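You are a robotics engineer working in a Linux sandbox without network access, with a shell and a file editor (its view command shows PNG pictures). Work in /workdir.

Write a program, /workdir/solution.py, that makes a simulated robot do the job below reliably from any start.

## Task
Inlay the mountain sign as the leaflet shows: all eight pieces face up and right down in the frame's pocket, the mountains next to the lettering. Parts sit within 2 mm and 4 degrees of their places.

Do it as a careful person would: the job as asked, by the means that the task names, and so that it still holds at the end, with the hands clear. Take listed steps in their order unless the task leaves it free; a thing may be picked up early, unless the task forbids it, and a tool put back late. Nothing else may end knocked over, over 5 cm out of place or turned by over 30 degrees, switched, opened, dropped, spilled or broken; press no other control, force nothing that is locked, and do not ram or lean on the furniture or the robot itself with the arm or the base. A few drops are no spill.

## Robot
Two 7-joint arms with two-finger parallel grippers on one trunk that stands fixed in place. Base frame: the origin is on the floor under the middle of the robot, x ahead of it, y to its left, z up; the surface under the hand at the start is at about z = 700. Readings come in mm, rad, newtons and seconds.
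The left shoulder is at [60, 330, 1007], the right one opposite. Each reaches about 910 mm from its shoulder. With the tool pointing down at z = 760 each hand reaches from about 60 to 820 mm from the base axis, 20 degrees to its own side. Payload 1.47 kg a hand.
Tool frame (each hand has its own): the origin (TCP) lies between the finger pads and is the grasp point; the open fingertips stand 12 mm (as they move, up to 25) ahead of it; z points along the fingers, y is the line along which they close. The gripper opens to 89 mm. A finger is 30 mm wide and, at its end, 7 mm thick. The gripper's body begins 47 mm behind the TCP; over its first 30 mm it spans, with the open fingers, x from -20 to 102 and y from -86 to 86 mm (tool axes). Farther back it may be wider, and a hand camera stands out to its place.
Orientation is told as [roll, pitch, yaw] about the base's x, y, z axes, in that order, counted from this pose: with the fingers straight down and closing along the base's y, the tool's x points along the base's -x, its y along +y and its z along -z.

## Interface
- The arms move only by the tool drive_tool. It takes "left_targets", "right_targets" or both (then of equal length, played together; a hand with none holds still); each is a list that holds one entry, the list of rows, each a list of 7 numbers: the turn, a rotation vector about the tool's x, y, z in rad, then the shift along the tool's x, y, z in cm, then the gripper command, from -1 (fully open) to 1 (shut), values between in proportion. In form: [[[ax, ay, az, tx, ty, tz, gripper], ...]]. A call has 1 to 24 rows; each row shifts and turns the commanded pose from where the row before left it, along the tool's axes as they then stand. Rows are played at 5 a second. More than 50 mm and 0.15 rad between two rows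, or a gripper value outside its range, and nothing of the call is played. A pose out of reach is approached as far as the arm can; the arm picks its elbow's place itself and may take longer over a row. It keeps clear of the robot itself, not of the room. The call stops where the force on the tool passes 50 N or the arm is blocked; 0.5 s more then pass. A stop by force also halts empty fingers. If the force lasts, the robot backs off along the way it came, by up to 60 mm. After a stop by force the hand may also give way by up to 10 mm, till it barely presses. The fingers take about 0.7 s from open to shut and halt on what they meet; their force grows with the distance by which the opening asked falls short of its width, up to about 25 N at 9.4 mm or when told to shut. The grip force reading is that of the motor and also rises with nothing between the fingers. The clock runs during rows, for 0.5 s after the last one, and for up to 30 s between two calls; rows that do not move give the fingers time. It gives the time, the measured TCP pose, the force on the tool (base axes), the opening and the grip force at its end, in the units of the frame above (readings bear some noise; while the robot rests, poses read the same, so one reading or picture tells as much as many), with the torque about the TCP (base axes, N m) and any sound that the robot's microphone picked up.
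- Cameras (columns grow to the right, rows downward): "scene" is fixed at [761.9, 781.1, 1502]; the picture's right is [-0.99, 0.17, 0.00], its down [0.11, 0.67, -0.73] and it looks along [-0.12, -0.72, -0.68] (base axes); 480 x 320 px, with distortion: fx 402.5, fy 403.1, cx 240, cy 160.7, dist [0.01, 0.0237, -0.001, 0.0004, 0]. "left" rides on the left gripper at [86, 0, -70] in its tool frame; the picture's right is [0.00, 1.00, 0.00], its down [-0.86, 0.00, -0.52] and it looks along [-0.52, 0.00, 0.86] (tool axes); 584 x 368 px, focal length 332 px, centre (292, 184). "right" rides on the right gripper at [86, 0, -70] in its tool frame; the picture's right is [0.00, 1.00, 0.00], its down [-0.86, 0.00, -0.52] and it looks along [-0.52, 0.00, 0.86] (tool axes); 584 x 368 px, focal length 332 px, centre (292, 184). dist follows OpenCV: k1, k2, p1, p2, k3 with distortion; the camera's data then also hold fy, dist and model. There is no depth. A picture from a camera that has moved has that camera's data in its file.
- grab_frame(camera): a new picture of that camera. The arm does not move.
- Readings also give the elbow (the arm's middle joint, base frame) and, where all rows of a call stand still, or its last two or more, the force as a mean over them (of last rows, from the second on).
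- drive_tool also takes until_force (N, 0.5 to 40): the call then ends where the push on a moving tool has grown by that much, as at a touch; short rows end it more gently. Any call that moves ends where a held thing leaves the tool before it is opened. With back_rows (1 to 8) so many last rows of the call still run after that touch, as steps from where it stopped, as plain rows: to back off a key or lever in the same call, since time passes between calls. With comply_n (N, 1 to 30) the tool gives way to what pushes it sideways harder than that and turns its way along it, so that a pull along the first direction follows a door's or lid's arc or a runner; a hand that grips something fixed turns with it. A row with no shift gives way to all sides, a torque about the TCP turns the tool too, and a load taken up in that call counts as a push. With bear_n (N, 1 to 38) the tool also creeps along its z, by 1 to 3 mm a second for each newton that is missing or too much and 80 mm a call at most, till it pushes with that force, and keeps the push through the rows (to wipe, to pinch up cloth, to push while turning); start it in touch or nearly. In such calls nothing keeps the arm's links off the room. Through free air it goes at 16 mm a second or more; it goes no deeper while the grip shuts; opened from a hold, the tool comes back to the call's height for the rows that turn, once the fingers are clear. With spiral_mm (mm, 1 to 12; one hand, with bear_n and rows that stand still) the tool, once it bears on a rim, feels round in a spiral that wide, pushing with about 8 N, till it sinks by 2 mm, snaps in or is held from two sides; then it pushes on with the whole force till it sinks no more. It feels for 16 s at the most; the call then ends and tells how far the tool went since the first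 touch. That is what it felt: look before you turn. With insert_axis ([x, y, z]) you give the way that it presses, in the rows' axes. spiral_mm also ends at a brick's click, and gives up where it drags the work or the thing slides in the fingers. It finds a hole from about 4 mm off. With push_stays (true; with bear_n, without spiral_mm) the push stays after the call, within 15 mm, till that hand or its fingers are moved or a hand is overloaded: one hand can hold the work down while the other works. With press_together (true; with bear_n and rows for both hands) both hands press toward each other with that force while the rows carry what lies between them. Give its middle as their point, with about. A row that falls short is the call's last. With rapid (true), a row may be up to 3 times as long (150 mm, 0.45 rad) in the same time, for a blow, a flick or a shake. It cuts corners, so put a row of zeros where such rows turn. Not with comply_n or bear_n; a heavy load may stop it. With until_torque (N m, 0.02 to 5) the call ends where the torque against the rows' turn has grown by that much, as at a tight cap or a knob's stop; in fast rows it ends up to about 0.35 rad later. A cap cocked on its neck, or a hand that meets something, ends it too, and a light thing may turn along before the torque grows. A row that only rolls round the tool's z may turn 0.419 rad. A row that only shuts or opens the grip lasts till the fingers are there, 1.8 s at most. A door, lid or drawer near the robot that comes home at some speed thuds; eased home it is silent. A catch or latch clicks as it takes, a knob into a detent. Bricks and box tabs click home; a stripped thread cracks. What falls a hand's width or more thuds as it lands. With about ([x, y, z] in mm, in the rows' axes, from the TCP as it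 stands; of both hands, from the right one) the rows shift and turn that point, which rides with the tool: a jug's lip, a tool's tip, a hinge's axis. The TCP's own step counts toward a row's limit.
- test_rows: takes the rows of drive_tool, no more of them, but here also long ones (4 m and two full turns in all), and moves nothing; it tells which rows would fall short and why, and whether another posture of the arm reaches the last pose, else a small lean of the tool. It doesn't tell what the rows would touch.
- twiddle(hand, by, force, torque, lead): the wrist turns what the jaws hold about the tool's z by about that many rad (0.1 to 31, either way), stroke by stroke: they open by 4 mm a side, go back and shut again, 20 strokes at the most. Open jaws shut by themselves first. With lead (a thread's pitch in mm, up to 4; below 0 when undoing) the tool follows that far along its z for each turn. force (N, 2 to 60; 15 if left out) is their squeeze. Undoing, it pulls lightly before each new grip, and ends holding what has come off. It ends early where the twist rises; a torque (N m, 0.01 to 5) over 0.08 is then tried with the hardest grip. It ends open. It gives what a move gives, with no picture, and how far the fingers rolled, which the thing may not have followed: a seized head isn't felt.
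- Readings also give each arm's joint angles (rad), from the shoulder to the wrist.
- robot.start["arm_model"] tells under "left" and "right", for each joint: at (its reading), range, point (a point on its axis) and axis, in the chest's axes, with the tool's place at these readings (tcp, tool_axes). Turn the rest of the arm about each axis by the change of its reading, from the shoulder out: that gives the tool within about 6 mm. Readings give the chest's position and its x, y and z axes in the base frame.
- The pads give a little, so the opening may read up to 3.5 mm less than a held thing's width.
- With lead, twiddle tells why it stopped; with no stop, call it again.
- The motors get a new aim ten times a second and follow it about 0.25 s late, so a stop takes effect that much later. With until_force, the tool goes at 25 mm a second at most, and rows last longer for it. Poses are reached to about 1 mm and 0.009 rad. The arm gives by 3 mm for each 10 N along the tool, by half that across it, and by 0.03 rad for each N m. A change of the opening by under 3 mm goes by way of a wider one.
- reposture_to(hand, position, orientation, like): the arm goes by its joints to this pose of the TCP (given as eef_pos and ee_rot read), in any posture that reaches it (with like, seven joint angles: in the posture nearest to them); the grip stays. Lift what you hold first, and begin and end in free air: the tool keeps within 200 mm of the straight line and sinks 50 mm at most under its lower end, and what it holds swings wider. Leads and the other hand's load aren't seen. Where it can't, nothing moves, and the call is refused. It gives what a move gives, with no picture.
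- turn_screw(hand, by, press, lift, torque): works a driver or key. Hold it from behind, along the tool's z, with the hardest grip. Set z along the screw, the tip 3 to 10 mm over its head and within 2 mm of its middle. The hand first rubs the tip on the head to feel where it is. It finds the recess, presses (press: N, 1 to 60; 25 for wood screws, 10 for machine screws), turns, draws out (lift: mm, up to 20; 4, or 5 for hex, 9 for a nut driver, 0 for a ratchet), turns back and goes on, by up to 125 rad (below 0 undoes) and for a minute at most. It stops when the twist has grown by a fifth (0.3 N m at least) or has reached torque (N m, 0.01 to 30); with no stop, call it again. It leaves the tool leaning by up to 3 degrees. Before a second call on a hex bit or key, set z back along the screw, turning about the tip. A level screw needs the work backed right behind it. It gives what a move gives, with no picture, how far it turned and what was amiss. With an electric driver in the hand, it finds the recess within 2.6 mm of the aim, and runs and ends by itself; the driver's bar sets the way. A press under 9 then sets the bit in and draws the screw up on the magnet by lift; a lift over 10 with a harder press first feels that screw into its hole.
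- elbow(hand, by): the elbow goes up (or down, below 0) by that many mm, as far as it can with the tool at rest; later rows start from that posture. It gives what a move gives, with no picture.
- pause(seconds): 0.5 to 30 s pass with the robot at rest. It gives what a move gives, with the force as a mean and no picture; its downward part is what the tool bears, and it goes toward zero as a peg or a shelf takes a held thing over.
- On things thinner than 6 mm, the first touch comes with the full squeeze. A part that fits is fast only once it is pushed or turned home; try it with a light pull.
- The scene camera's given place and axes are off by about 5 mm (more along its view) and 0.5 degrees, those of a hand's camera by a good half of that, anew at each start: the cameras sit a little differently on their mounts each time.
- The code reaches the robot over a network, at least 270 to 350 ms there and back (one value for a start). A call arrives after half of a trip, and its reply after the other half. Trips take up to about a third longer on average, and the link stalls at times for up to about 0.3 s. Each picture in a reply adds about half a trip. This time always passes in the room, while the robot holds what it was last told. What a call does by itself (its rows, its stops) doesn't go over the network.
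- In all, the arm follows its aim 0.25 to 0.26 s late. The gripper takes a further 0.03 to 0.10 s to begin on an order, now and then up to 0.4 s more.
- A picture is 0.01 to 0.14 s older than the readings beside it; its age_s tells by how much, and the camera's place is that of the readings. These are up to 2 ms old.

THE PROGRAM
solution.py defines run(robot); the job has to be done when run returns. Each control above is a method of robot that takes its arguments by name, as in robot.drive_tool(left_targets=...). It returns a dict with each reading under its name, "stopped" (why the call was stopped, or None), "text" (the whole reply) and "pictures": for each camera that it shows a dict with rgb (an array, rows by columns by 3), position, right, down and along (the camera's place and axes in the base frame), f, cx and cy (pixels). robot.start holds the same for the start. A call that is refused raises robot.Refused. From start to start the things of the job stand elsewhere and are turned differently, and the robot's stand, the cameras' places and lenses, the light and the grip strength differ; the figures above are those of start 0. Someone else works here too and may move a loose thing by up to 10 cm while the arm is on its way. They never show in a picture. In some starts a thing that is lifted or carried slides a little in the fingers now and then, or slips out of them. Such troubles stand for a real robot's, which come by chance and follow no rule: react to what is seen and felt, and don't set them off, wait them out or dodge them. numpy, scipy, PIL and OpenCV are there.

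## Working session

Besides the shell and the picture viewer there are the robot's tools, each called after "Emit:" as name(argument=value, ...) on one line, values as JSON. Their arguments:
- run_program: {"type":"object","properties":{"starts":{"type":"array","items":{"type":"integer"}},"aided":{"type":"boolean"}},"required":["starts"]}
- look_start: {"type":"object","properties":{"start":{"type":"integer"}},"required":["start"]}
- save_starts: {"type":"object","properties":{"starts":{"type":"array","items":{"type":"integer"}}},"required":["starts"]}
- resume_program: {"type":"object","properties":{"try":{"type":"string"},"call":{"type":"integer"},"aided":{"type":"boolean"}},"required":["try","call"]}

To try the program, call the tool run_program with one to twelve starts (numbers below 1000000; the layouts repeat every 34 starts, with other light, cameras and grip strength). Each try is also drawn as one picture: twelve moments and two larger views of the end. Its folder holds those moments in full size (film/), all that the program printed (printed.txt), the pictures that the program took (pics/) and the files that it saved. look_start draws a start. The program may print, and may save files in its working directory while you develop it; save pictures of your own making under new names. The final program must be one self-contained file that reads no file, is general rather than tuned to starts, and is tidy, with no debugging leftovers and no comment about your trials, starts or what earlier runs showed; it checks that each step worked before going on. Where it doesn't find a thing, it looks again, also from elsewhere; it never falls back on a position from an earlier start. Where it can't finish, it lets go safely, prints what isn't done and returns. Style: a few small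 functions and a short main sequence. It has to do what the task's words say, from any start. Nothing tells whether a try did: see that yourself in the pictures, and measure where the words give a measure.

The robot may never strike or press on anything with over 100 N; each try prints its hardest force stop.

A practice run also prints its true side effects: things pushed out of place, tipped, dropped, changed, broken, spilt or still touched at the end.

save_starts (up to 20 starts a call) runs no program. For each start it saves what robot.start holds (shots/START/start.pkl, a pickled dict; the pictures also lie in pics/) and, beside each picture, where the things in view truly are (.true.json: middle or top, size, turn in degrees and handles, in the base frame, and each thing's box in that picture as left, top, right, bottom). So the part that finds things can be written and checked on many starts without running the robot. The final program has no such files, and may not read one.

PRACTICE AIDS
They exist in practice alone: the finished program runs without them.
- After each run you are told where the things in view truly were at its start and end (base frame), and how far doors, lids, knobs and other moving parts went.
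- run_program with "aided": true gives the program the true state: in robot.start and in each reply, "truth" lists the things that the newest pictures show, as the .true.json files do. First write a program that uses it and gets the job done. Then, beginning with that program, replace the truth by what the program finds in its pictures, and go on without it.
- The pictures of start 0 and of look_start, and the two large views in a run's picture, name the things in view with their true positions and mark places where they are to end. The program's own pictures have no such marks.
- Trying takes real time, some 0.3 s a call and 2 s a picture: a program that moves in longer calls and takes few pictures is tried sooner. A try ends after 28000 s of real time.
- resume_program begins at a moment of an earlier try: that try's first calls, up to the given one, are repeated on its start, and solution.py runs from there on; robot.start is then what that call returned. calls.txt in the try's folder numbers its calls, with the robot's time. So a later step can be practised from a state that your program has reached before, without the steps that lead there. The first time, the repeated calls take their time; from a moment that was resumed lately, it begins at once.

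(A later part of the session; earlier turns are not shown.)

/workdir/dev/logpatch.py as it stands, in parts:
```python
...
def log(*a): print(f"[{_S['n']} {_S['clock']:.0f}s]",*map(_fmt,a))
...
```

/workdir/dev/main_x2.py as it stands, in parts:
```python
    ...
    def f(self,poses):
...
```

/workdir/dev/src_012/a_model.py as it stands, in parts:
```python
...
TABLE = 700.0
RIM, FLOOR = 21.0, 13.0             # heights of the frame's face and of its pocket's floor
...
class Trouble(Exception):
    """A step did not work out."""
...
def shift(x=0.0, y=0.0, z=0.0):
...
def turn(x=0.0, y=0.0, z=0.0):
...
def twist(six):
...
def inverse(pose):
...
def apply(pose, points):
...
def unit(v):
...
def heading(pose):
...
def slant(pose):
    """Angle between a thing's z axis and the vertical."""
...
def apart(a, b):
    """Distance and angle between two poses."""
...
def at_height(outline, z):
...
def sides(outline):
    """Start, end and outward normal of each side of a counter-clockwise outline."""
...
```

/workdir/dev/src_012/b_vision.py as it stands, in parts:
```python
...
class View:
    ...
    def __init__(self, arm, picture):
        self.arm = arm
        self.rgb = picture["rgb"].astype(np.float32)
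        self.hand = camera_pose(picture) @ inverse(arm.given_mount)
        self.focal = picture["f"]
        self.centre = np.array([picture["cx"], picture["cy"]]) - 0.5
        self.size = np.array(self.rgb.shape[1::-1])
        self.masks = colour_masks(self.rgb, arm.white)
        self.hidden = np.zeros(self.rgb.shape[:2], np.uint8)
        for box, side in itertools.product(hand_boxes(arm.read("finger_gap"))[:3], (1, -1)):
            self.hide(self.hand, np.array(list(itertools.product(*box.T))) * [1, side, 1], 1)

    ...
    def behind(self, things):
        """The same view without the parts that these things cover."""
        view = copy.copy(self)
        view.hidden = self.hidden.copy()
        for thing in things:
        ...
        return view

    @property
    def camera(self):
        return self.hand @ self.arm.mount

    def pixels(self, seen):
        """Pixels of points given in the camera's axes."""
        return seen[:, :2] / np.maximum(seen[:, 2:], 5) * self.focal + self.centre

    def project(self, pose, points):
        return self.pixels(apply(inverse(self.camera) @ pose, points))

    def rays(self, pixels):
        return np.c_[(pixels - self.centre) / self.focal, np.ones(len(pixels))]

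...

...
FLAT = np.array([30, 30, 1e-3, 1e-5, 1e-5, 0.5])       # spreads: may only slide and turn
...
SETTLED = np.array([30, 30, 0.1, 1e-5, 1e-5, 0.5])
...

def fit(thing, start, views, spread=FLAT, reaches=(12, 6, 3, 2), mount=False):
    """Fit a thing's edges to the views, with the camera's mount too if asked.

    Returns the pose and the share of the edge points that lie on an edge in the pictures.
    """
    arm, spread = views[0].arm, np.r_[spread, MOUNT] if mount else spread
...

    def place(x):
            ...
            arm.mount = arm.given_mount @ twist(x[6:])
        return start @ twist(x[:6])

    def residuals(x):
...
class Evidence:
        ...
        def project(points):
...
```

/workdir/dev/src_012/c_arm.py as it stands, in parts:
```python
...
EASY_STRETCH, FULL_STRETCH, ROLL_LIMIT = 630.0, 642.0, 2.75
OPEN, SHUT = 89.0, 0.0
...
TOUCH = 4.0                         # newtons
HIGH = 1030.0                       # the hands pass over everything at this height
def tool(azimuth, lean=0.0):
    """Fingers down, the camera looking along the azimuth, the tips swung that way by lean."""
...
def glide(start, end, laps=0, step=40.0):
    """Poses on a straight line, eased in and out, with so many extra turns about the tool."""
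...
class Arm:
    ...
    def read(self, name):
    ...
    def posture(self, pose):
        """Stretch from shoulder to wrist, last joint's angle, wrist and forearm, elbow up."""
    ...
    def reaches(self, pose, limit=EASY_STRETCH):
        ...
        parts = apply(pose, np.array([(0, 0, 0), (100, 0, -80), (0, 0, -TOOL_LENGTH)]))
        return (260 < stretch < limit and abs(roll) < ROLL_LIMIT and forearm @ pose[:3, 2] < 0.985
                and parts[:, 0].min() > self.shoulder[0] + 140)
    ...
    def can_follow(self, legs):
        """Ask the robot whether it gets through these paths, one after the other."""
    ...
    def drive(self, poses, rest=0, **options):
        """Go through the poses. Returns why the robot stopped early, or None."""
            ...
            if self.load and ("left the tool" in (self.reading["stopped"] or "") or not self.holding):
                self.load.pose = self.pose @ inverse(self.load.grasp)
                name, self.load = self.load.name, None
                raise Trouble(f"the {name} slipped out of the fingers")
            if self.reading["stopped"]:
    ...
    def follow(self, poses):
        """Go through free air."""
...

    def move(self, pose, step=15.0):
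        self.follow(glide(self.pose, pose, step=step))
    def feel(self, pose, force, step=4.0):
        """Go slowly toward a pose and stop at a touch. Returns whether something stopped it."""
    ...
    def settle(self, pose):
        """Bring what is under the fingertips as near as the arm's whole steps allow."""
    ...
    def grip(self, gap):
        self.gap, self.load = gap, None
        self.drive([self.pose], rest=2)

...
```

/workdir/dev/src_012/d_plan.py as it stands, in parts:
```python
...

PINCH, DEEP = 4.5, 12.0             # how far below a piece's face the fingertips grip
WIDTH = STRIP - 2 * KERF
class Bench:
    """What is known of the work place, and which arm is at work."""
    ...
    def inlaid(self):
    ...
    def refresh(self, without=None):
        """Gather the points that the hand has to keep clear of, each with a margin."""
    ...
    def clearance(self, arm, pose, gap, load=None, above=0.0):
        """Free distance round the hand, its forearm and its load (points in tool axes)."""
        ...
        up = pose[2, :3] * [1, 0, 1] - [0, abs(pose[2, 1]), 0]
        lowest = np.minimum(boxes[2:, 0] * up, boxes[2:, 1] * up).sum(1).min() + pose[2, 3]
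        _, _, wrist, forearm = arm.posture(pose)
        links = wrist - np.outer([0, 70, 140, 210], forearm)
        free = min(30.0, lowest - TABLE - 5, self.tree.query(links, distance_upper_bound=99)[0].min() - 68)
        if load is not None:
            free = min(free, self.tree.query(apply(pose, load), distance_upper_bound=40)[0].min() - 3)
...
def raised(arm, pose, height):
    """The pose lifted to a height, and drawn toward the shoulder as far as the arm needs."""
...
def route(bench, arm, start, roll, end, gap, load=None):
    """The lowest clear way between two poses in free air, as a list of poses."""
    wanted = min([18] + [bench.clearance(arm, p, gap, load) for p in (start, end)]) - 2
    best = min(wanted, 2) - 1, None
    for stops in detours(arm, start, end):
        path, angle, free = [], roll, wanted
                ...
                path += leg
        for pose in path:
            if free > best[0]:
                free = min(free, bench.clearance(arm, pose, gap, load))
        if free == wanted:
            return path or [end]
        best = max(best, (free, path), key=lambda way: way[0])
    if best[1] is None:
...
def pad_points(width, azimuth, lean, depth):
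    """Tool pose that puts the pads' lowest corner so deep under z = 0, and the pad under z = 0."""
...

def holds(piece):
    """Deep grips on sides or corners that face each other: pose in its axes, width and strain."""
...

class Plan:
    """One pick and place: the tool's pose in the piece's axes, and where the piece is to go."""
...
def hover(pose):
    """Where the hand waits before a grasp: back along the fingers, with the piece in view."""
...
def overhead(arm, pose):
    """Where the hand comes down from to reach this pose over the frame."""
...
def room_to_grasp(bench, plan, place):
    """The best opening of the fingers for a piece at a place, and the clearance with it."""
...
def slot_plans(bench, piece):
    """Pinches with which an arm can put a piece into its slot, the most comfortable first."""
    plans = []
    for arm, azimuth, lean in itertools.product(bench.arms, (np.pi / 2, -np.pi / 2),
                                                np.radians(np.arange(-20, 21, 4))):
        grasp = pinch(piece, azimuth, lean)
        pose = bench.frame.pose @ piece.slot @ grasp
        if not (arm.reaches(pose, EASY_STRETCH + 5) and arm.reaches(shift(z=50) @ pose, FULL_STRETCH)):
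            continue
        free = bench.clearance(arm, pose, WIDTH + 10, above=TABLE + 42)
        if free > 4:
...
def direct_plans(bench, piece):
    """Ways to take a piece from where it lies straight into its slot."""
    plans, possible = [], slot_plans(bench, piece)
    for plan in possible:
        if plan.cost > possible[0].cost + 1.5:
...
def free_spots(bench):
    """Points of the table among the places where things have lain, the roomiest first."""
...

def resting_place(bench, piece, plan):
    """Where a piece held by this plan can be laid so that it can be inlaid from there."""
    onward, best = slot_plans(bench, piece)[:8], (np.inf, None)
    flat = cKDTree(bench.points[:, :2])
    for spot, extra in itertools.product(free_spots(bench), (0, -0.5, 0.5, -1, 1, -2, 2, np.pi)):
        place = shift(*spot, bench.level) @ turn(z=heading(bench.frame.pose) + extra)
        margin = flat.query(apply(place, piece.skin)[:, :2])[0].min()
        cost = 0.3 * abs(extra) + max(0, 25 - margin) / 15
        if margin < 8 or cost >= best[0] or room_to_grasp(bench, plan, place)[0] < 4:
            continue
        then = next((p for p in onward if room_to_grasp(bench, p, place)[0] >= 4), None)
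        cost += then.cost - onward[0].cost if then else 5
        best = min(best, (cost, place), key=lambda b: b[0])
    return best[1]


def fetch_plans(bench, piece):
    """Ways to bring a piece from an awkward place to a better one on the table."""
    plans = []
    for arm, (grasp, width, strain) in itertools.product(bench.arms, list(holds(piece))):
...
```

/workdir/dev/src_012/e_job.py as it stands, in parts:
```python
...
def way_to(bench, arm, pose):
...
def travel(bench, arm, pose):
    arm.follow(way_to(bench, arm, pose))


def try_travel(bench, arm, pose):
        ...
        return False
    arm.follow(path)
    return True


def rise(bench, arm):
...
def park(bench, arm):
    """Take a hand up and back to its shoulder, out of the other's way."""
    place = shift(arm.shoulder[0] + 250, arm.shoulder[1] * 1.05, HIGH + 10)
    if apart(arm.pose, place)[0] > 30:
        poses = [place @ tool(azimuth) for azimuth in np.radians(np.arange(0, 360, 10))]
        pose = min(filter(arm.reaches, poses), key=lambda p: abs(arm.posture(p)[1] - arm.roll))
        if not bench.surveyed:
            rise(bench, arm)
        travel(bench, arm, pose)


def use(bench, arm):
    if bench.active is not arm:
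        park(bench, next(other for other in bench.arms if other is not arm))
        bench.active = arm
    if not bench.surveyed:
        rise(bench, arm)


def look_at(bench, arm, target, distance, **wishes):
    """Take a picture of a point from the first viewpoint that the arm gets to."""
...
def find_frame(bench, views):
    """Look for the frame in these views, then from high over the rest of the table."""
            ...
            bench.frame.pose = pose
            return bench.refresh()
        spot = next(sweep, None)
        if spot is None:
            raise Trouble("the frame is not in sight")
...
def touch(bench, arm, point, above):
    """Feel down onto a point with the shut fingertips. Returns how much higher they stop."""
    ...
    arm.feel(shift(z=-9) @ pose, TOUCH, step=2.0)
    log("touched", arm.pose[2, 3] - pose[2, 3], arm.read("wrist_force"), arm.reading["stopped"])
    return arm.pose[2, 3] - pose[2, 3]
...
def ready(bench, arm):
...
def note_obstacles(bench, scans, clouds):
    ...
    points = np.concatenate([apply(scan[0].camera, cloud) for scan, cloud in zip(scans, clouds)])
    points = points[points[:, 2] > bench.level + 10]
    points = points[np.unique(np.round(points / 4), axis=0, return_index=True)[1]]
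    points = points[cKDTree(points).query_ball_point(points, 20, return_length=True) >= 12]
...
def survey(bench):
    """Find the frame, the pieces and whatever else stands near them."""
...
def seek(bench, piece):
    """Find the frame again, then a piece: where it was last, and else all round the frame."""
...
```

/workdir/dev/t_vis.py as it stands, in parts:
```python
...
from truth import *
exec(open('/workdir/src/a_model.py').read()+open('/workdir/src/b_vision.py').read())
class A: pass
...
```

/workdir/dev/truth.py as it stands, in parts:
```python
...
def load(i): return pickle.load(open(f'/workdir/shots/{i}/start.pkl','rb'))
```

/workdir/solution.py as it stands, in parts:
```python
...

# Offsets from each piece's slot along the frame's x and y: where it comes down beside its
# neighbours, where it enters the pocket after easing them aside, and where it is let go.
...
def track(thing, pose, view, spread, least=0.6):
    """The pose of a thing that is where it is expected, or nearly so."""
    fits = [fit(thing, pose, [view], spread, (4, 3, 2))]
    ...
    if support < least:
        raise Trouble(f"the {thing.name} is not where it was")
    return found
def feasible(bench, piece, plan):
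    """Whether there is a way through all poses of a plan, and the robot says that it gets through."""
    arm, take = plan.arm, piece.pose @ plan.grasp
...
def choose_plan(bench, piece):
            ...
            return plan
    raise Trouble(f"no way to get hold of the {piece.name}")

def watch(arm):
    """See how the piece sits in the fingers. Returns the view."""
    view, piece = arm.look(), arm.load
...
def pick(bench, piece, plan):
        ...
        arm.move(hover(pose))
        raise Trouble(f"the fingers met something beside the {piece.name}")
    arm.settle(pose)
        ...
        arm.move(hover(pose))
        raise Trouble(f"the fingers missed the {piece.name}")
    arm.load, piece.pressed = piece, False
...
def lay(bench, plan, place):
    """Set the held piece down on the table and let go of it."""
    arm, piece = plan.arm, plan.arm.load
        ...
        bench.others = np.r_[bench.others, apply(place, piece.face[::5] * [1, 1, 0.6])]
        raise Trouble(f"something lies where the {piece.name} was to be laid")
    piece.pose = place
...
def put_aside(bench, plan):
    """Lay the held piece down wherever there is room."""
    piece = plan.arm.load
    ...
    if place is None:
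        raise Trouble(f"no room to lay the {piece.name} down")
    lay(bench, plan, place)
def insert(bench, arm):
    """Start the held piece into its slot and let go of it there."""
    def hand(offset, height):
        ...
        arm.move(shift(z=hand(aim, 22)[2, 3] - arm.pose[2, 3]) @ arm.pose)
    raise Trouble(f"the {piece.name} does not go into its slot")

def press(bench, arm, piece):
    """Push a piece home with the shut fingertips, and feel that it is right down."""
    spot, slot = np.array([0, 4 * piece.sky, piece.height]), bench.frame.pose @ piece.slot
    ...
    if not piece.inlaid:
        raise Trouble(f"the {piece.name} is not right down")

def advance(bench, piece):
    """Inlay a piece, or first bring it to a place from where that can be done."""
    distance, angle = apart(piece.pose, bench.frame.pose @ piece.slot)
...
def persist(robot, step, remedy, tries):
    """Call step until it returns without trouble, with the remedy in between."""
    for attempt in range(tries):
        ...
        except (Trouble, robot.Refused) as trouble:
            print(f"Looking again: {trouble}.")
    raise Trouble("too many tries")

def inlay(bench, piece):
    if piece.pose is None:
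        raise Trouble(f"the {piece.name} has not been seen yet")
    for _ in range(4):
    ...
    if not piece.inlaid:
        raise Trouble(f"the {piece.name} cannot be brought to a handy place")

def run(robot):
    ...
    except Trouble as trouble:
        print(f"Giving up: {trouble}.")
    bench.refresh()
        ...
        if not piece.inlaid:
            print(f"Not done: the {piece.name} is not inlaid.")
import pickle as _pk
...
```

View /workdir/dev/a.png

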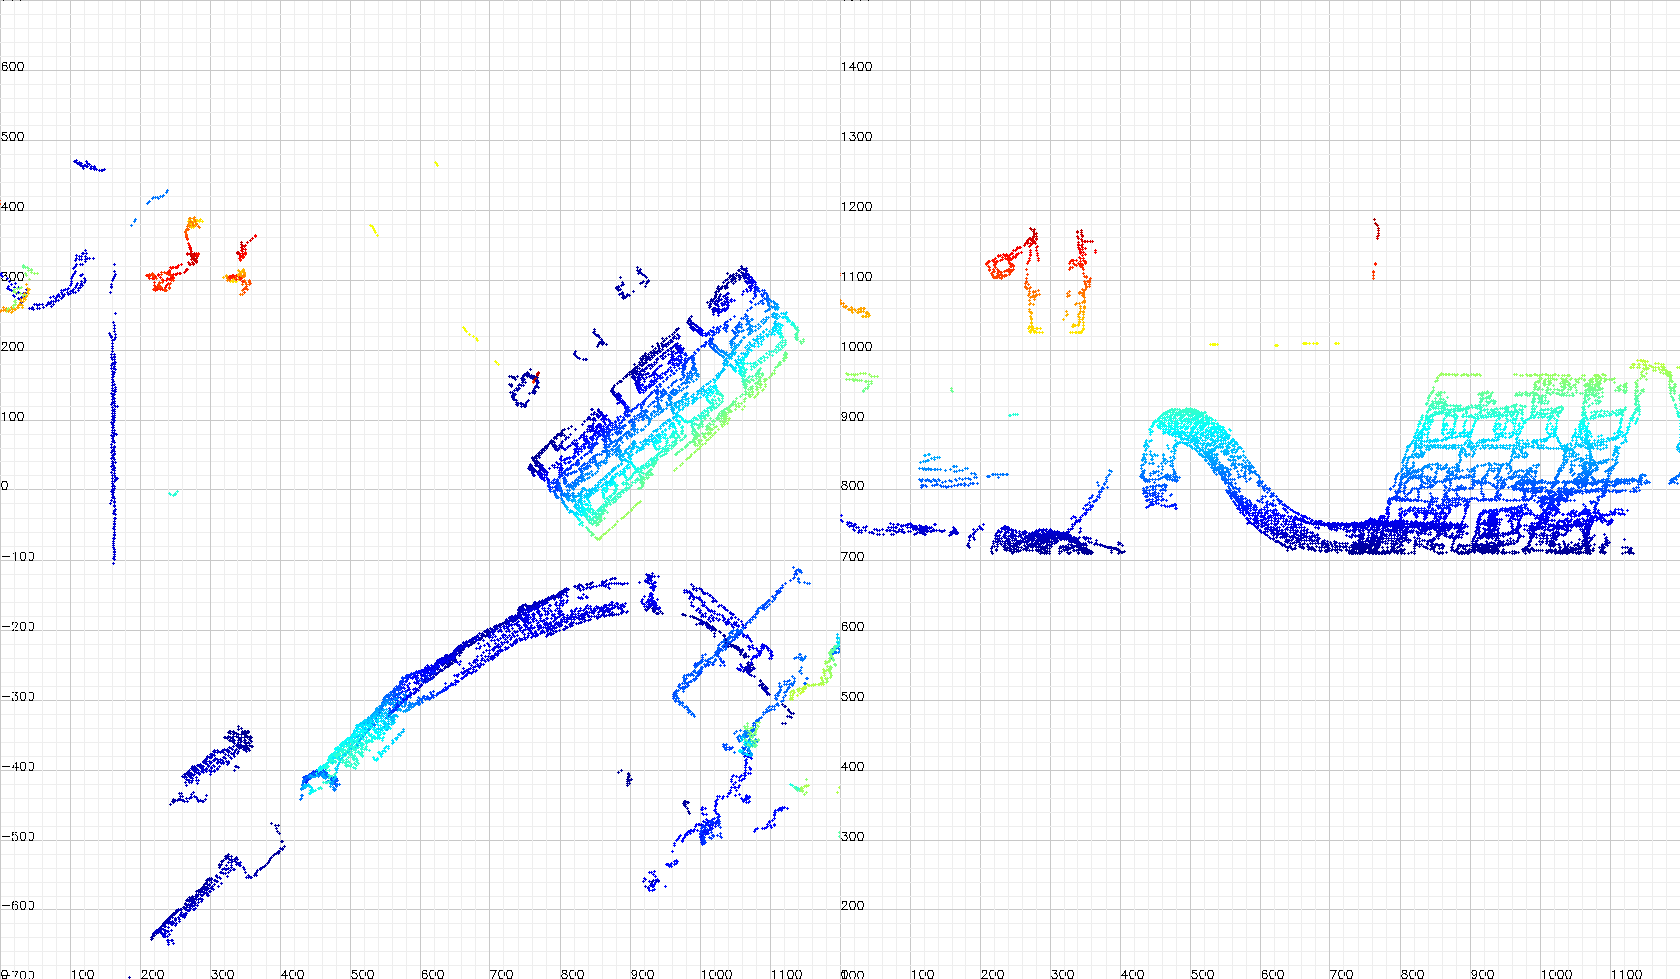

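```bash
cd /workdir && python3 - <<'E'
import re
def sub(f,a,b,n=1):
    s=open(f).read()
    assert s.count(a)>=1,(f,a)
    assert n!=1 or s.count(a)==1,(f,a,s.count(a))
    open(f,'w').write(s.replace(a,b))
B,C,D,E_,F='src/b_vision.py','src/c_arm.py','src/d_plan.py','src/e_job.py','src/f_work.py'
sub(B,'''def fit(thing, start, views, spread=FLAT, reaches=(12, 6, 3, 2), mount=False):
    """Fit a thing's edges to the views, with the camera's mount too if asked.

    Returns the pose and the share of the edge points that lie on an edge in the pictures.
    """''','''def fit(thing, start, views, spread=FLAT, reaches=(12, 6, 3, 2), mount=False, axes=np.eye(4)):
    """Fit a thing's edges to the views, with the camera's mount too if asked.

    The spreads count along the given axes, which ride with the thing. Returns the pose and
    the share of the edge points that lie on an edge in the pictures.
    """''')
sub(B,"        return start @ twist(x[:6])\n","        return start @ axes @ twist(x[:6]) @ inverse(axes)\n")

sub(C,'''    @property
    def holding(self):''','''    @property
    def slump(self):
        """How far the arm's posture is from the one that is planned with, told by the last joint."""
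        return abs(self.roll - self.posture(self.pose)[1])

    @property
    def twisted(self):
        """Whether the shoulder or the wrist is turning over."""
        angles = self.read("joint angles")
        return abs(angles[2]) > 1.2 or angles[5] < 0.15 or self.slump > 0.6

    @property
    def holding(self):''')
sub(C,"forearm @ pose[:3, 2] < 0.985","forearm @ pose[:3, 2] < 0.93")
sub(C,'''                self.load.pose = self.pose @ inverse(self.load.grasp)
''','''                self.load.pose = self.pose @ inverse(self.load.grasp)
                self.load.pose[2, 3] = TABLE
''')
sub(C,'''    def move(self, pose, step=15.0):''','''    def raise_elbow(self):
        if self.slump > 0.2:
            self.reading = self.robot.elbow(hand=self.side, by=200)

    def unwind(self, pose):
        """Go by the joints to a pose with the fingers down just ahead of the shoulder."""
        roll = self.posture(pose)[1] * (1 if self.side == "right" else -1)
        self.reading = self.robot.reposture_to(
            hand=self.side, position=pose[:3, 3].tolist(), like=[0, -0.8, 0, 2.5, 0, 1.5, float(roll)],
            orientation=[0, 0, float(heading(pose @ tool(0)))])

    def move(self, pose, step=15.0):''')
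sub(C,'''        self.gap, self.load = gap, None
        self.drive([self.pose], rest=2)''','''        self.gap, self.load = gap, None
        self.drive([self.pose], rest=1)''')

sub(D,"PINCH, DEEP = 4.5, 12.0 ","PINCH, DEEP = 6.0, 12.0 ")
sub(D,'''        lowest = np.minimum(boxes[2:, 0] * up, boxes[2:, 1] * up).sum(1).min() + pose[2, 3]
        _, _, wrist, forearm = arm.posture(pose)
        links = wrist - np.outer([0, 70, 140, 210], forearm)
        free = min(30.0, lowest - TABLE - 5, self.tree.query(links, distance_upper_bound=99)[0].min() - 68)
''','''        heights = np.minimum(boxes[:, 0] * up, boxes[:, 1] * up).sum(1) + pose[2, 3] - TABLE
        _, _, wrist, forearm = arm.posture(pose)
        links = wrist - np.outer([0, 70, 140, 210], forearm)
        free = min(30.0, 10 * (heights[:2].min() - 1), heights[2:].min() - 5,
                   self.tree.query(links, distance_upper_bound=99)[0].min() - 68)
''')
sub(D,'''        for pose in path:
            if free > best[0]:
                free = min(free, bench.clearance(arm, pose, gap, load))
''','''        for pose in path:
            if arm.posture(pose)[3] @ pose[:3, 2] > max(0.96, aligned):
                free = -np.inf              # the wrist would turn over
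            if free > best[0]:
                free = min(free, bench.clearance(arm, pose, gap, load))
''')
sub(D,'''    best = min(wanted, 2) - 1, None
''','''    best, aligned = (min(wanted, 2) - 1, None), arm.posture(start)[3] @ start[:3, 2]
''')
s=open(D).read()
a=s.index('def holds(piece):'); b=s.index('class Plan:')
s=s[:a]+'''def jaws(piece):
    """Lines along which a piece can be squeezed: direction, middle, its depth, width and strain."""
    half = piece.height / 2
    yield np.array([0, 0, 1.0]), np.array([0, 0, half]), DEEP + 7, piece.height, 0.0
    square = [np.arctan2(*(b - a)[::-1]) % np.pi for a, b, _ in sides(piece.outline)]
    for azimuth in np.unique(np.round(np.r_[square, np.arange(24) * np.pi / 24], 5)):
        along, across = apply(turn(z=-azimuth), at_height(piece.outline, 0)).T[:2]
        width = np.ptp(across)
        one, other = along[across < across.min() + 0.01], along[across > across.max() - 0.01]
        low, high = max(one.min(), other.min()), min(one.max(), other.max())
        if low - high < 0.25 * width and width < OPEN - 9:
            spot = np.clip(0, low + 8, high - 8) if high - low > 16 else (low + high) / 2
            middle = apply(turn(z=azimuth), np.array([spot, across.min() + width / 2, half]))
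            strain = 0.4 * (4 - len(one) - len(other)) + 4 * max(0, low - high) / width
            yield turn(z=azimuth)[:3, 1], middle, half, width, strain


def holds(piece):
    """Deep grips from above on a piece as it lies: the tool's pose in its axes, width and strain."""
    up = piece.pose[2, :3]
    for line, middle, depth, width, strain in jaws(piece):
        steep = line @ up
        if abs(steep) < 0.7:
            top, axes = unit(up - steep * line), np.eye(4)
            axes[:3] = np.c_[np.cross(line, top), line, top, middle + depth * top]
            for flip, lean in itertools.product((0, np.pi), np.radians(np.arange(-45, 46, 5))):
                pose, pad = pad_points(width, flip, lean, DEEP + 4 * abs(lean))
                yield (axes @ shift(*-pad[:, :2].mean(0)) @ pose, width,
                       strain + 2 * abs(lean) + 2 * abs(steep))


def attitudes(piece):
    """How a piece may be let go, and the cost: flat, leaning to fall face up, on its square end."""
    yield np.eye(4), 0.0
    if slant(piece.pose) > 0.3:
        for _, _, (x, y) in sides(piece.outline):
            yield turn(-0.7 * y, 0.7 * x), 3.0
    if slant(piece.pose) > 2:
        yield turn(x=-np.pi / 2 if piece.sky else np.pi / 2), 6.0


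'''+s[b:]
a=s.index('def resting_place('); b=s.index('def fetch_plans(')
s=s[:a]+'''def resting_place(bench, piece, plan):
    """Where a piece held by this plan can be laid so that it can be inlaid from there."""
    onward, best = slot_plans(bench, piece)[:8], (np.inf, None)
    ground = cKDTree(bench.points[:, :2])
    for (attitude, effort), spot, extra in itertools.product(
            attitudes(piece), free_spots(bench), (0, -0.5, 0.5, -1, 1, -2, 2, np.pi)):
        flat = shift(*spot, bench.level) @ turn(z=heading(bench.frame.pose) + extra)
        place = flat @ shift(z=-apply(attitude, piece.corners)[:, 2].min()) @ attitude
        margin = ground.query(apply(flat, piece.skin)[:, :2])[0].min()
        cost = effort + 0.3 * abs(extra) + max(0, 25 - margin) / 15
        if margin < 8 or cost >= best[0] or room_to_grasp(bench, plan, place)[0] < 4:
            continue
        then = next((p for p in onward if room_to_grasp(bench, p, flat)[0] >= 4), None)
        cost += then.cost - onward[0].cost if then else 5
        best = min(best, (cost, place), key=lambda b: b[0])
    return best[1]


'''+s[b:]
open(D,'w').write(s)
sub(D,'''    plans = []
    for arm, (grasp, width, strain) in itertools.product(bench.arms, list(holds(piece))):
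        plan = Plan(arm, grasp, width, strain, FULL_STRETCH)
        free, plan.gap = room_to_grasp(bench, plan, piece.pose)
        if free > 0:
''','''    plans = []
    for arm, (grasp, width, strain) in itertools.product(bench.arms, list(holds(piece))):
        effort = min((cost for attitude, cost in attitudes(piece) if (attitude @ grasp)[2, 2] < -0.62),
                     default=np.inf)
        plan = Plan(arm, grasp, width, strain + effort, FULL_STRETCH)
        free, plan.gap = room_to_grasp(bench, plan, piece.pose)
        if free > 0 and effort < np.inf:
''')
sub(D,'''    plans, possible = [], slot_plans(bench, piece)
''','''    plans, possible = [], slot_plans(bench, piece) if slant(piece.pose) < 0.05 else []
''')

sub(E_,'''    arm.follow(way_to(bench, arm, pose))
''','''    arm.follow(way_to(bench, arm, pose))
    arm.raise_elbow()
''')
sub(E_,'''    arm.follow(path)
    return True''','''    arm.follow(path)
    arm.raise_elbow()
    return True''')
sub(E_,'''    if apart(arm.pose, place)[0] > 30:
        poses = [place @ tool(azimuth) for azimuth in np.radians(np.arange(0, 360, 10))]
        pose = min(filter(arm.reaches, poses), key=lambda p: abs(arm.posture(p)[1] - arm.roll))
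        if not bench.surveyed:
            rise(bench, arm)
        travel(bench, arm, pose)
''','''    poses = [place @ tool(azimuth) for azimuth in np.radians(np.arange(0, 360, 10))]
    pose = min(filter(arm.reaches, poses), key=lambda p: abs(arm.posture(p)[1] - arm.roll))
    if arm.twisted:
        arm.drive(way_to(bench, arm, raised(arm, arm.pose, HIGH)))
        if arm.pose[2, 3] < HIGH - 40:
            raise Trouble(f"the {arm.side} arm does not come up")
        arm.unwind(pose)
    elif apart(arm.pose, place)[0] > 30:
        if not bench.surveyed:
            rise(bench, arm)
        travel(bench, arm, pose)
''')
sub(E_,'''        bench.active = arm
    if not bench.surveyed:''','''        bench.active = arm
    arm.raise_elbow()
    if arm.twisted:
        park(bench, arm)
    if not bench.surveyed:''')
sub(E_,'''    points = points[points[:, 2] > bench.level + 10]
''','''    points = points[(points[:, 2] > bench.level + 10) & (points[:, 2] < HIGH - 35)]
''')
sub(E_,'''    bench.refresh()
    find_frame(bench, [look_at(''','''    bench.refresh()
    use(bench, bench.active)
    find_frame(bench, [look_at(''')
E
cat > src/f_work.py <<'E'
# ---------------------------------------------------------------- handling the pieces

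# Offsets from each piece's slot along the frame's x and y: where it comes down beside its
# neighbours, where it enters the pocket after easing them aside, and where it is let go.
WAYS_IN = {False: [((1.5, 1.5), (1.2, 1.2), (-0.5, -0.6)),
                   ((2.5, 1.5), (-0.5, 1.5), (-0.5, -0.6)),
                   ((2.5, 1.5), (-0.7, 1.5), (-0.7, -0.6)),
                   ((3.0, 1.5), (-1.0, 1.5), (-0.5, -0.6))],
           True: [((-3.0, 1.5), (0.9, -0.7), (0.0, 0.0)),
                  ((2.5, 4.5), (0.3, -1.1), (0.0, 0.0)),
                  ((2.5, 4.5), (0.0, -1.1), (0.0, 0.0)),
                  ((3.5, 1.5), (-0.6, -0.6), (0.0, 0.0))]}
HELD = np.array([1, 1, 0.2, 0.01, 0.003, 0.003])        # spreads of a piece that sits fast
SLID = np.array([10, 1, 6, 0.01, 0.3, 0.01])            # and of one that slides, in tool axes


def track(thing, pose, view, spread):
    """The pose of a thing that is where it is expected, or nearly so."""
    fits = [fit(thing, pose, [view], spread, (4, 3, 2))]
    if fits[0][1] < 0.8:
        fits.append(fit(thing, pose, [view], spread, (24, 12, 6, 4, 3, 2)))
    found, support = max(fits, key=lambda f: f[1] + 0.08 * (f is fits[0]))
    log("  track", thing.name, [f[1] for f in fits], inverse(pose) @ found)
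    if support < 0.6:
        raise Trouble(f"the {thing.name} is not where it was")
    return found


def watch(arm):
    """See how the piece sits in the fingers. Returns the view."""
    view, piece = arm.look(), arm.load
    expected = view.hand @ inverse(piece.grasp)
    pose, support = fit(piece, expected, [view], HELD, (4, 3, 2))
    log("  watch", piece.name, support, inverse(expected) @ pose)
    if support < 0.75:
        slid, other = fit(piece, expected, [view], SLID, (24, 12, 6, 4, 3, 2), axes=piece.grasp)
        moved = np.abs(view.project(slid, piece.corners) - view.project(pose, piece.corners)).max()
        log("  slid?", other, moved, inverse(expected) @ slid)
        if other > support + 0.15 and moved > 4:
            pose, support = slid, other
    if support < 0.35:
        raise Trouble(f"the {piece.name} sits badly in the fingers")
    piece.pose, piece.grasp = pose, inverse(pose) @ view.hand
    return view


def feasible(bench, piece, plan):
    """Whether there is a way through all poses of a plan, and the robot says that it gets through."""
    arm, take = plan.arm, piece.pose @ plan.grasp
    leave = (bench.frame.pose @ piece.slot if plan.goal is None else plan.goal) @ plan.grasp
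    arrive = overhead(arm, leave) if plan.goal is None else hover(leave)
    try:
        come = route(bench, arm, arm.pose, arm.roll, hover(take), plan.gap)
        carry = route(bench, arm, hover(take), arm.posture(take)[1], arrive, plan.width,
                      apply(inverse(plan.grasp), piece.shell))
    except Trouble:
        return False
    return arm.can_follow([come, [take], [hover(take), *carry], [leave]])


def choose_plan(bench, piece):
    bench.refresh(without=piece)
    for plan in itertools.chain(direct_plans(bench, piece)[:6], fetch_plans(bench, piece)):
        bench.refresh()
        ready(bench, plan.arm)
        bench.refresh(without=piece)
        log("PLAN", piece.name, plan.arm.side, plan.cost, plan.width, plan.gap, plan.grasp, plan.goal)
        if feasible(bench, piece, plan):
            return plan
    raise Trouble(f"no way to get hold of the {piece.name}")


def pick(bench, piece, plan):
    arm = plan.arm
    arm.gap = plan.gap
    travel(bench, arm, hover(piece.pose @ plan.grasp))
    if abs(piece.pose[2, 3] - bench.level) < 2 and slant(piece.pose) < 0.05:
        flat = shift(*piece.pose[:2, 3], bench.level) @ turn(z=heading(piece.pose))
        piece.pose = track(piece, flat, arm.look(), FLAT)
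    pose = piece.pose @ plan.grasp
    if arm.feel(pose, TOUCH):
        arm.move(hover(pose))
        raise Trouble(f"the fingers met something beside the {piece.name}")
    arm.settle(pose)
    arm.grip(plan.width - 2)
    arm.grip(SHUT)
    piece.grasp = inverse(piece.pose) @ arm.pose
    log("gripped", arm.read("finger_gap"), plan.width, inverse(plan.grasp) @ piece.grasp, arm.read("wrist_force"))
    if not -5 < arm.read("finger_gap") - plan.width < 3 or arm.pose[2, 3] > pose[2, 3] + 1.5:
        arm.grip(plan.gap)
        arm.move(hover(pose))
        raise Trouble(f"the fingers missed the {piece.name}")
    arm.load, piece.pressed = piece, False
    arm.move(hover(shift(z=4) @ pose), step=12)
    watch(arm)


def lay(bench, plan, place):
    """Set the held piece down on the table and let go of it."""
    arm, piece = plan.arm, plan.arm.load
    pose = place @ piece.grasp
    travel(bench, arm, hover(pose))
    if not arm.feel(shift(z=6) @ pose, TOUCH):
        arm.feel(shift(z=-4) @ pose, TOUCH, step=1.0)
    log("laid", inverse(place) @ arm.pose @ inverse(piece.grasp))
    if arm.pose[2, 3] > pose[2, 3] + 12:
        arm.move(hover(pose))
        bench.others = np.r_[bench.others, apply(place, piece.face[::5] * [1, 1, 0.6])]
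        raise Trouble(f"something lies where the {piece.name} was to be laid")
    piece.pose = place
    arm.grip(plan.gap)
    arm.move(hover(arm.pose))


def put_aside(bench, plan):
    """Lay the held piece down wherever there is room."""
    piece = plan.arm.load
    bench.refresh(without=piece)
    place = resting_place(bench, piece, plan)
    if place is None:
        raise Trouble(f"no room to lay the {piece.name} down")
    lay(bench, plan, place)


def insert(bench, arm):
    """Start the held piece into its slot and let go of it there."""
    def hand(offset, height):
        """The hand's pose with the piece's underside so high over the frame's face."""
        return bench.frame.pose @ shift(*offset, RIM - FLOOR + height) @ piece.slot @ piece.grasp

    def look():
        view = watch(arm).behind([piece, *bench.inlaid])
        bench.frame.pose = track(bench.frame, bench.frame.pose, view, SETTLED)
        bench.refresh(without=piece)

    def where():
        return inverse(hand((0, 0), 0) @ inverse(piece.grasp)) @ arm.pose @ inverse(piece.grasp), arm.lowest - face, arm.read("wrist_force"), bool(arm.reading["stopped"])

    piece = arm.load
    face = bench.level + FLOOR + piece.height       # as far as the fingertips can go down
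    beside, first, rest = np.array(WAYS_IN[piece.sky][piece.strip])
    x, y = 1.2 * unit(first - beside)
    travel(bench, arm, overhead(arm, hand(beside, FLOOR - RIM)))
    for aim in first + [(0, 0), (x, y), (x - y, y + x), (x + y, y - x)]:
        look()
        arm.move(hand(beside, 20))
        arm.settle(hand(beside, 20))
        if not arm.feel(shift(z=-17) @ arm.pose, TOUCH, step=3.0):
            look()
            arm.feel(hand(aim, 2), 2 * TOUCH, step=1.5)
            arm.settle(hand(aim, 2))
            log("aimed", *where())
            arm.feel(shift(z=face - 1.5 - arm.lowest) @ arm.pose, 1.5 * TOUCH, step=1.0)
        log("entered", *where())
        if arm.pose[2, 3] < hand(aim, -1)[2, 3]:
            step = hand(rest, 0)[:2, 3] - arm.pose[:2, 3]
            arm.feel(shift(*step, 1) @ arm.pose, TOUCH, step=1.0)
            log("rested", *where())
            piece.pose = bench.frame.pose @ piece.slot
            arm.grip(WIDTH + 7)
            return arm.move(shift(z=14) @ arm.pose)
        arm.move(shift(z=hand(aim, 22)[2, 3] - arm.pose[2, 3]) @ arm.pose)
    raise Trouble(f"the {piece.name} does not go into its slot")


def press(bench, arm, piece):
    """Push a piece home with the shut fingertips, and feel that it is right down."""
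    spot, slot = np.array([0, 4 * piece.sky, piece.height]), bench.frame.pose @ piece.slot
    bench.refresh(without=piece)
    start, home = apply(piece.pose, spot), apply(slot, spot)
    height = touch(bench, arm, start, 16) + start[2] - home[2]
    if height > 1.5 and apart(piece.pose, slot)[0] > 1:
        slid = shift(*home[:2]) @ turn(z=heading(inverse(piece.pose) @ slot)) @ shift(*-start[:2])
        arm.drive(glide(arm.pose, slid @ arm.pose, step=1.0), rest=3, bear_n=TOUCH)
        height = arm.lowest - home[2]
        log("slid", height, arm.read("wrist_force"))
    piece.pressed, piece.inlaid = True, abs(height) < 1.5
    arm.move(overhead(arm, arm.pose))
    if not piece.inlaid:
        raise Trouble(f"the {piece.name} is not right down")


def advance(bench, piece):
    """Inlay a piece, or first bring it to a place from where that can be done."""
    distance, angle = apart(piece.pose, bench.frame.pose @ piece.slot)
    if distance < (2.2 if piece.pressed else 9) and angle < 0.3:
        return press(bench, bench.active, piece)
    bench.plan = plan = choose_plan(bench, piece)
    pick(bench, piece, plan)
    if plan.goal is None:
        insert(bench, plan.arm)
        press(bench, plan.arm, piece)
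    else:
        lay(bench, plan, plan.goal)
        if slant(plan.goal) > 0.05:
            seek(bench, piece)


def free_hand(bench):
    """Draw the working hand back, and lay down what it holds."""
    arm = bench.active
    if arm.pose[2, 3] < bench.level + 90:
        arm.feel(raised(arm, arm.pose @ shift(z=-20), arm.pose[2, 3] + 30), 3 * TOUCH)
    if arm.load:
        put_aside(bench, bench.plan)


def recover(bench, piece):
    free_hand(bench)
    seek(bench, piece)


def persist(robot, step, remedy, tries):
    """Call step until it returns without trouble, with the remedy in between."""
    for attempt in range(tries):
        try:
            if attempt:
                remedy()
            return step()
        except (Trouble, robot.Refused) as trouble:
            print(f"Looking again: {trouble}.")
    raise Trouble("too many tries")


def inlay(bench, piece):
    if piece.pose is None:
        raise Trouble(f"the {piece.name} has not been seen yet")
    for _ in range(5):
        if not piece.inlaid:
            advance(bench, piece)
    if not piece.inlaid:
        raise Trouble(f"the {piece.name} cannot be brought to a handy place")


def withdraw(bench):
    free_hand(bench)
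    bench.refresh()
    park(bench, bench.active)


def run(robot):
    bench = Bench(robot)
    try:
        persist(robot, lambda: survey(bench), lambda: free_hand(bench), 3)
        for piece in bench.pieces:
            persist(robot, lambda: inlay(bench, piece), lambda: recover(bench, piece), 7)
    except Trouble as trouble:
        print(f"Giving up: {trouble}.")
    try:
        persist(robot, lambda: withdraw(bench), lambda: None, 3)
    except Trouble:
        print("Not done: the hand could not be drawn back.")
    for piece in bench.pieces:
        if not piece.inlaid:
            print(f"Not done: the {piece.name} is not inlaid.")
E
cat dev/t8.py; grep -n "active" src/*.py
```

```text
exec(open('/workdir/dev/world.py').read())
# dry run of the planner through all pieces
def az(p): return round(np.degrees(np.arctan2(-p[1,0],-p[0,0])))
for i in map(int,sys.argv[1:]):
    b=world(i); out=[]; t0=time.time()
    for n,piece in zip(NAMES,b.pieces):
        for rep in range(3):
            b.refresh(without=piece); plan=None; t=time.time(); skipped=0
            for p in itertools.chain(direct_plans(b,piece)[:6],fetch_plans(b,piece)):
                arm=p.arm; take=piece.pose@p.grasp
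                leave=(b.frame.pose@piece.slot if p.goal is None else p.goal)@p.grasp
                arrive=overhead(arm,leave) if p.goal is None else hover(leave)
                try:
                    s=shift(*b.frame.pose[:2,3],800)@tool(-.6)
                    come=route(b,arm,s,arm.posture(s)[1],hover(take),p.gap)
                    carry=route(b,arm,hover(take),arm.posture(take)[1],arrive,p.width,apply(inverse(p.grasp),piece.shell))
                except Trouble: skipped+=1; continue
                plan=p; break
            if plan is None: out.append(f'{n}:NONE'); break
            b.active=arm; free=room_to_grasp(b,plan,piece.pose)[0]
            lean=round(np.degrees(np.arccos(-take[2,2]))); top=max(q[2,3] for q in carry)
            out.append(f"{n}{arm.side[0].upper()}{'' if plan.goal is None else '*w%d'%plan.width}"+(f' l{lean}' if lean else '')+(f' f{free:.0f}' if free<5 else '')+(f' z{top:.0f}' if top>830 else '')+(f' skip{skipped}' if skipped else '')+(f' {time.time()-t:.0f}s' if time.time()-t>4 else ''))
            if plan.goal is None: break
            piece.pose=plan.goal
        piece.inlaid=True
    print(i,' | '.join(out),flush=True)
src/d_plan.py:16:        self.active = self.plan = None
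src/d_plan.py:279:                    + max(0, 20 - free) / 10 + 0.4 * (arm is not bench.active)
src/d_plan.py:341:            plan.cost += (max(0, 6 - free) / 2 + 0.3 * (arm is not bench.active)
src/e_job.py:50:    if bench.active is not arm:
src/e_job.py:52:        bench.active = arm
src/e_job.py:88:        views = [look_at(bench, bench.active, target, 480, lowest=HIGH - 10)]
src/e_job.py:191:    use(bench, bench.active)
src/e_job.py:192:    find_frame(bench, [look_at(bench, bench.active, bench.frame.pose[:3, 3], 380)])
src/e_job.py:198:        arm = next((arm for arm in (bench.active, *bench.arms)
src/f_work.py:187:        return press(bench, bench.active, piece)
src/f_work.py:201:    arm = bench.active
src/f_work.py:238:    park(bench, bench.active)
```

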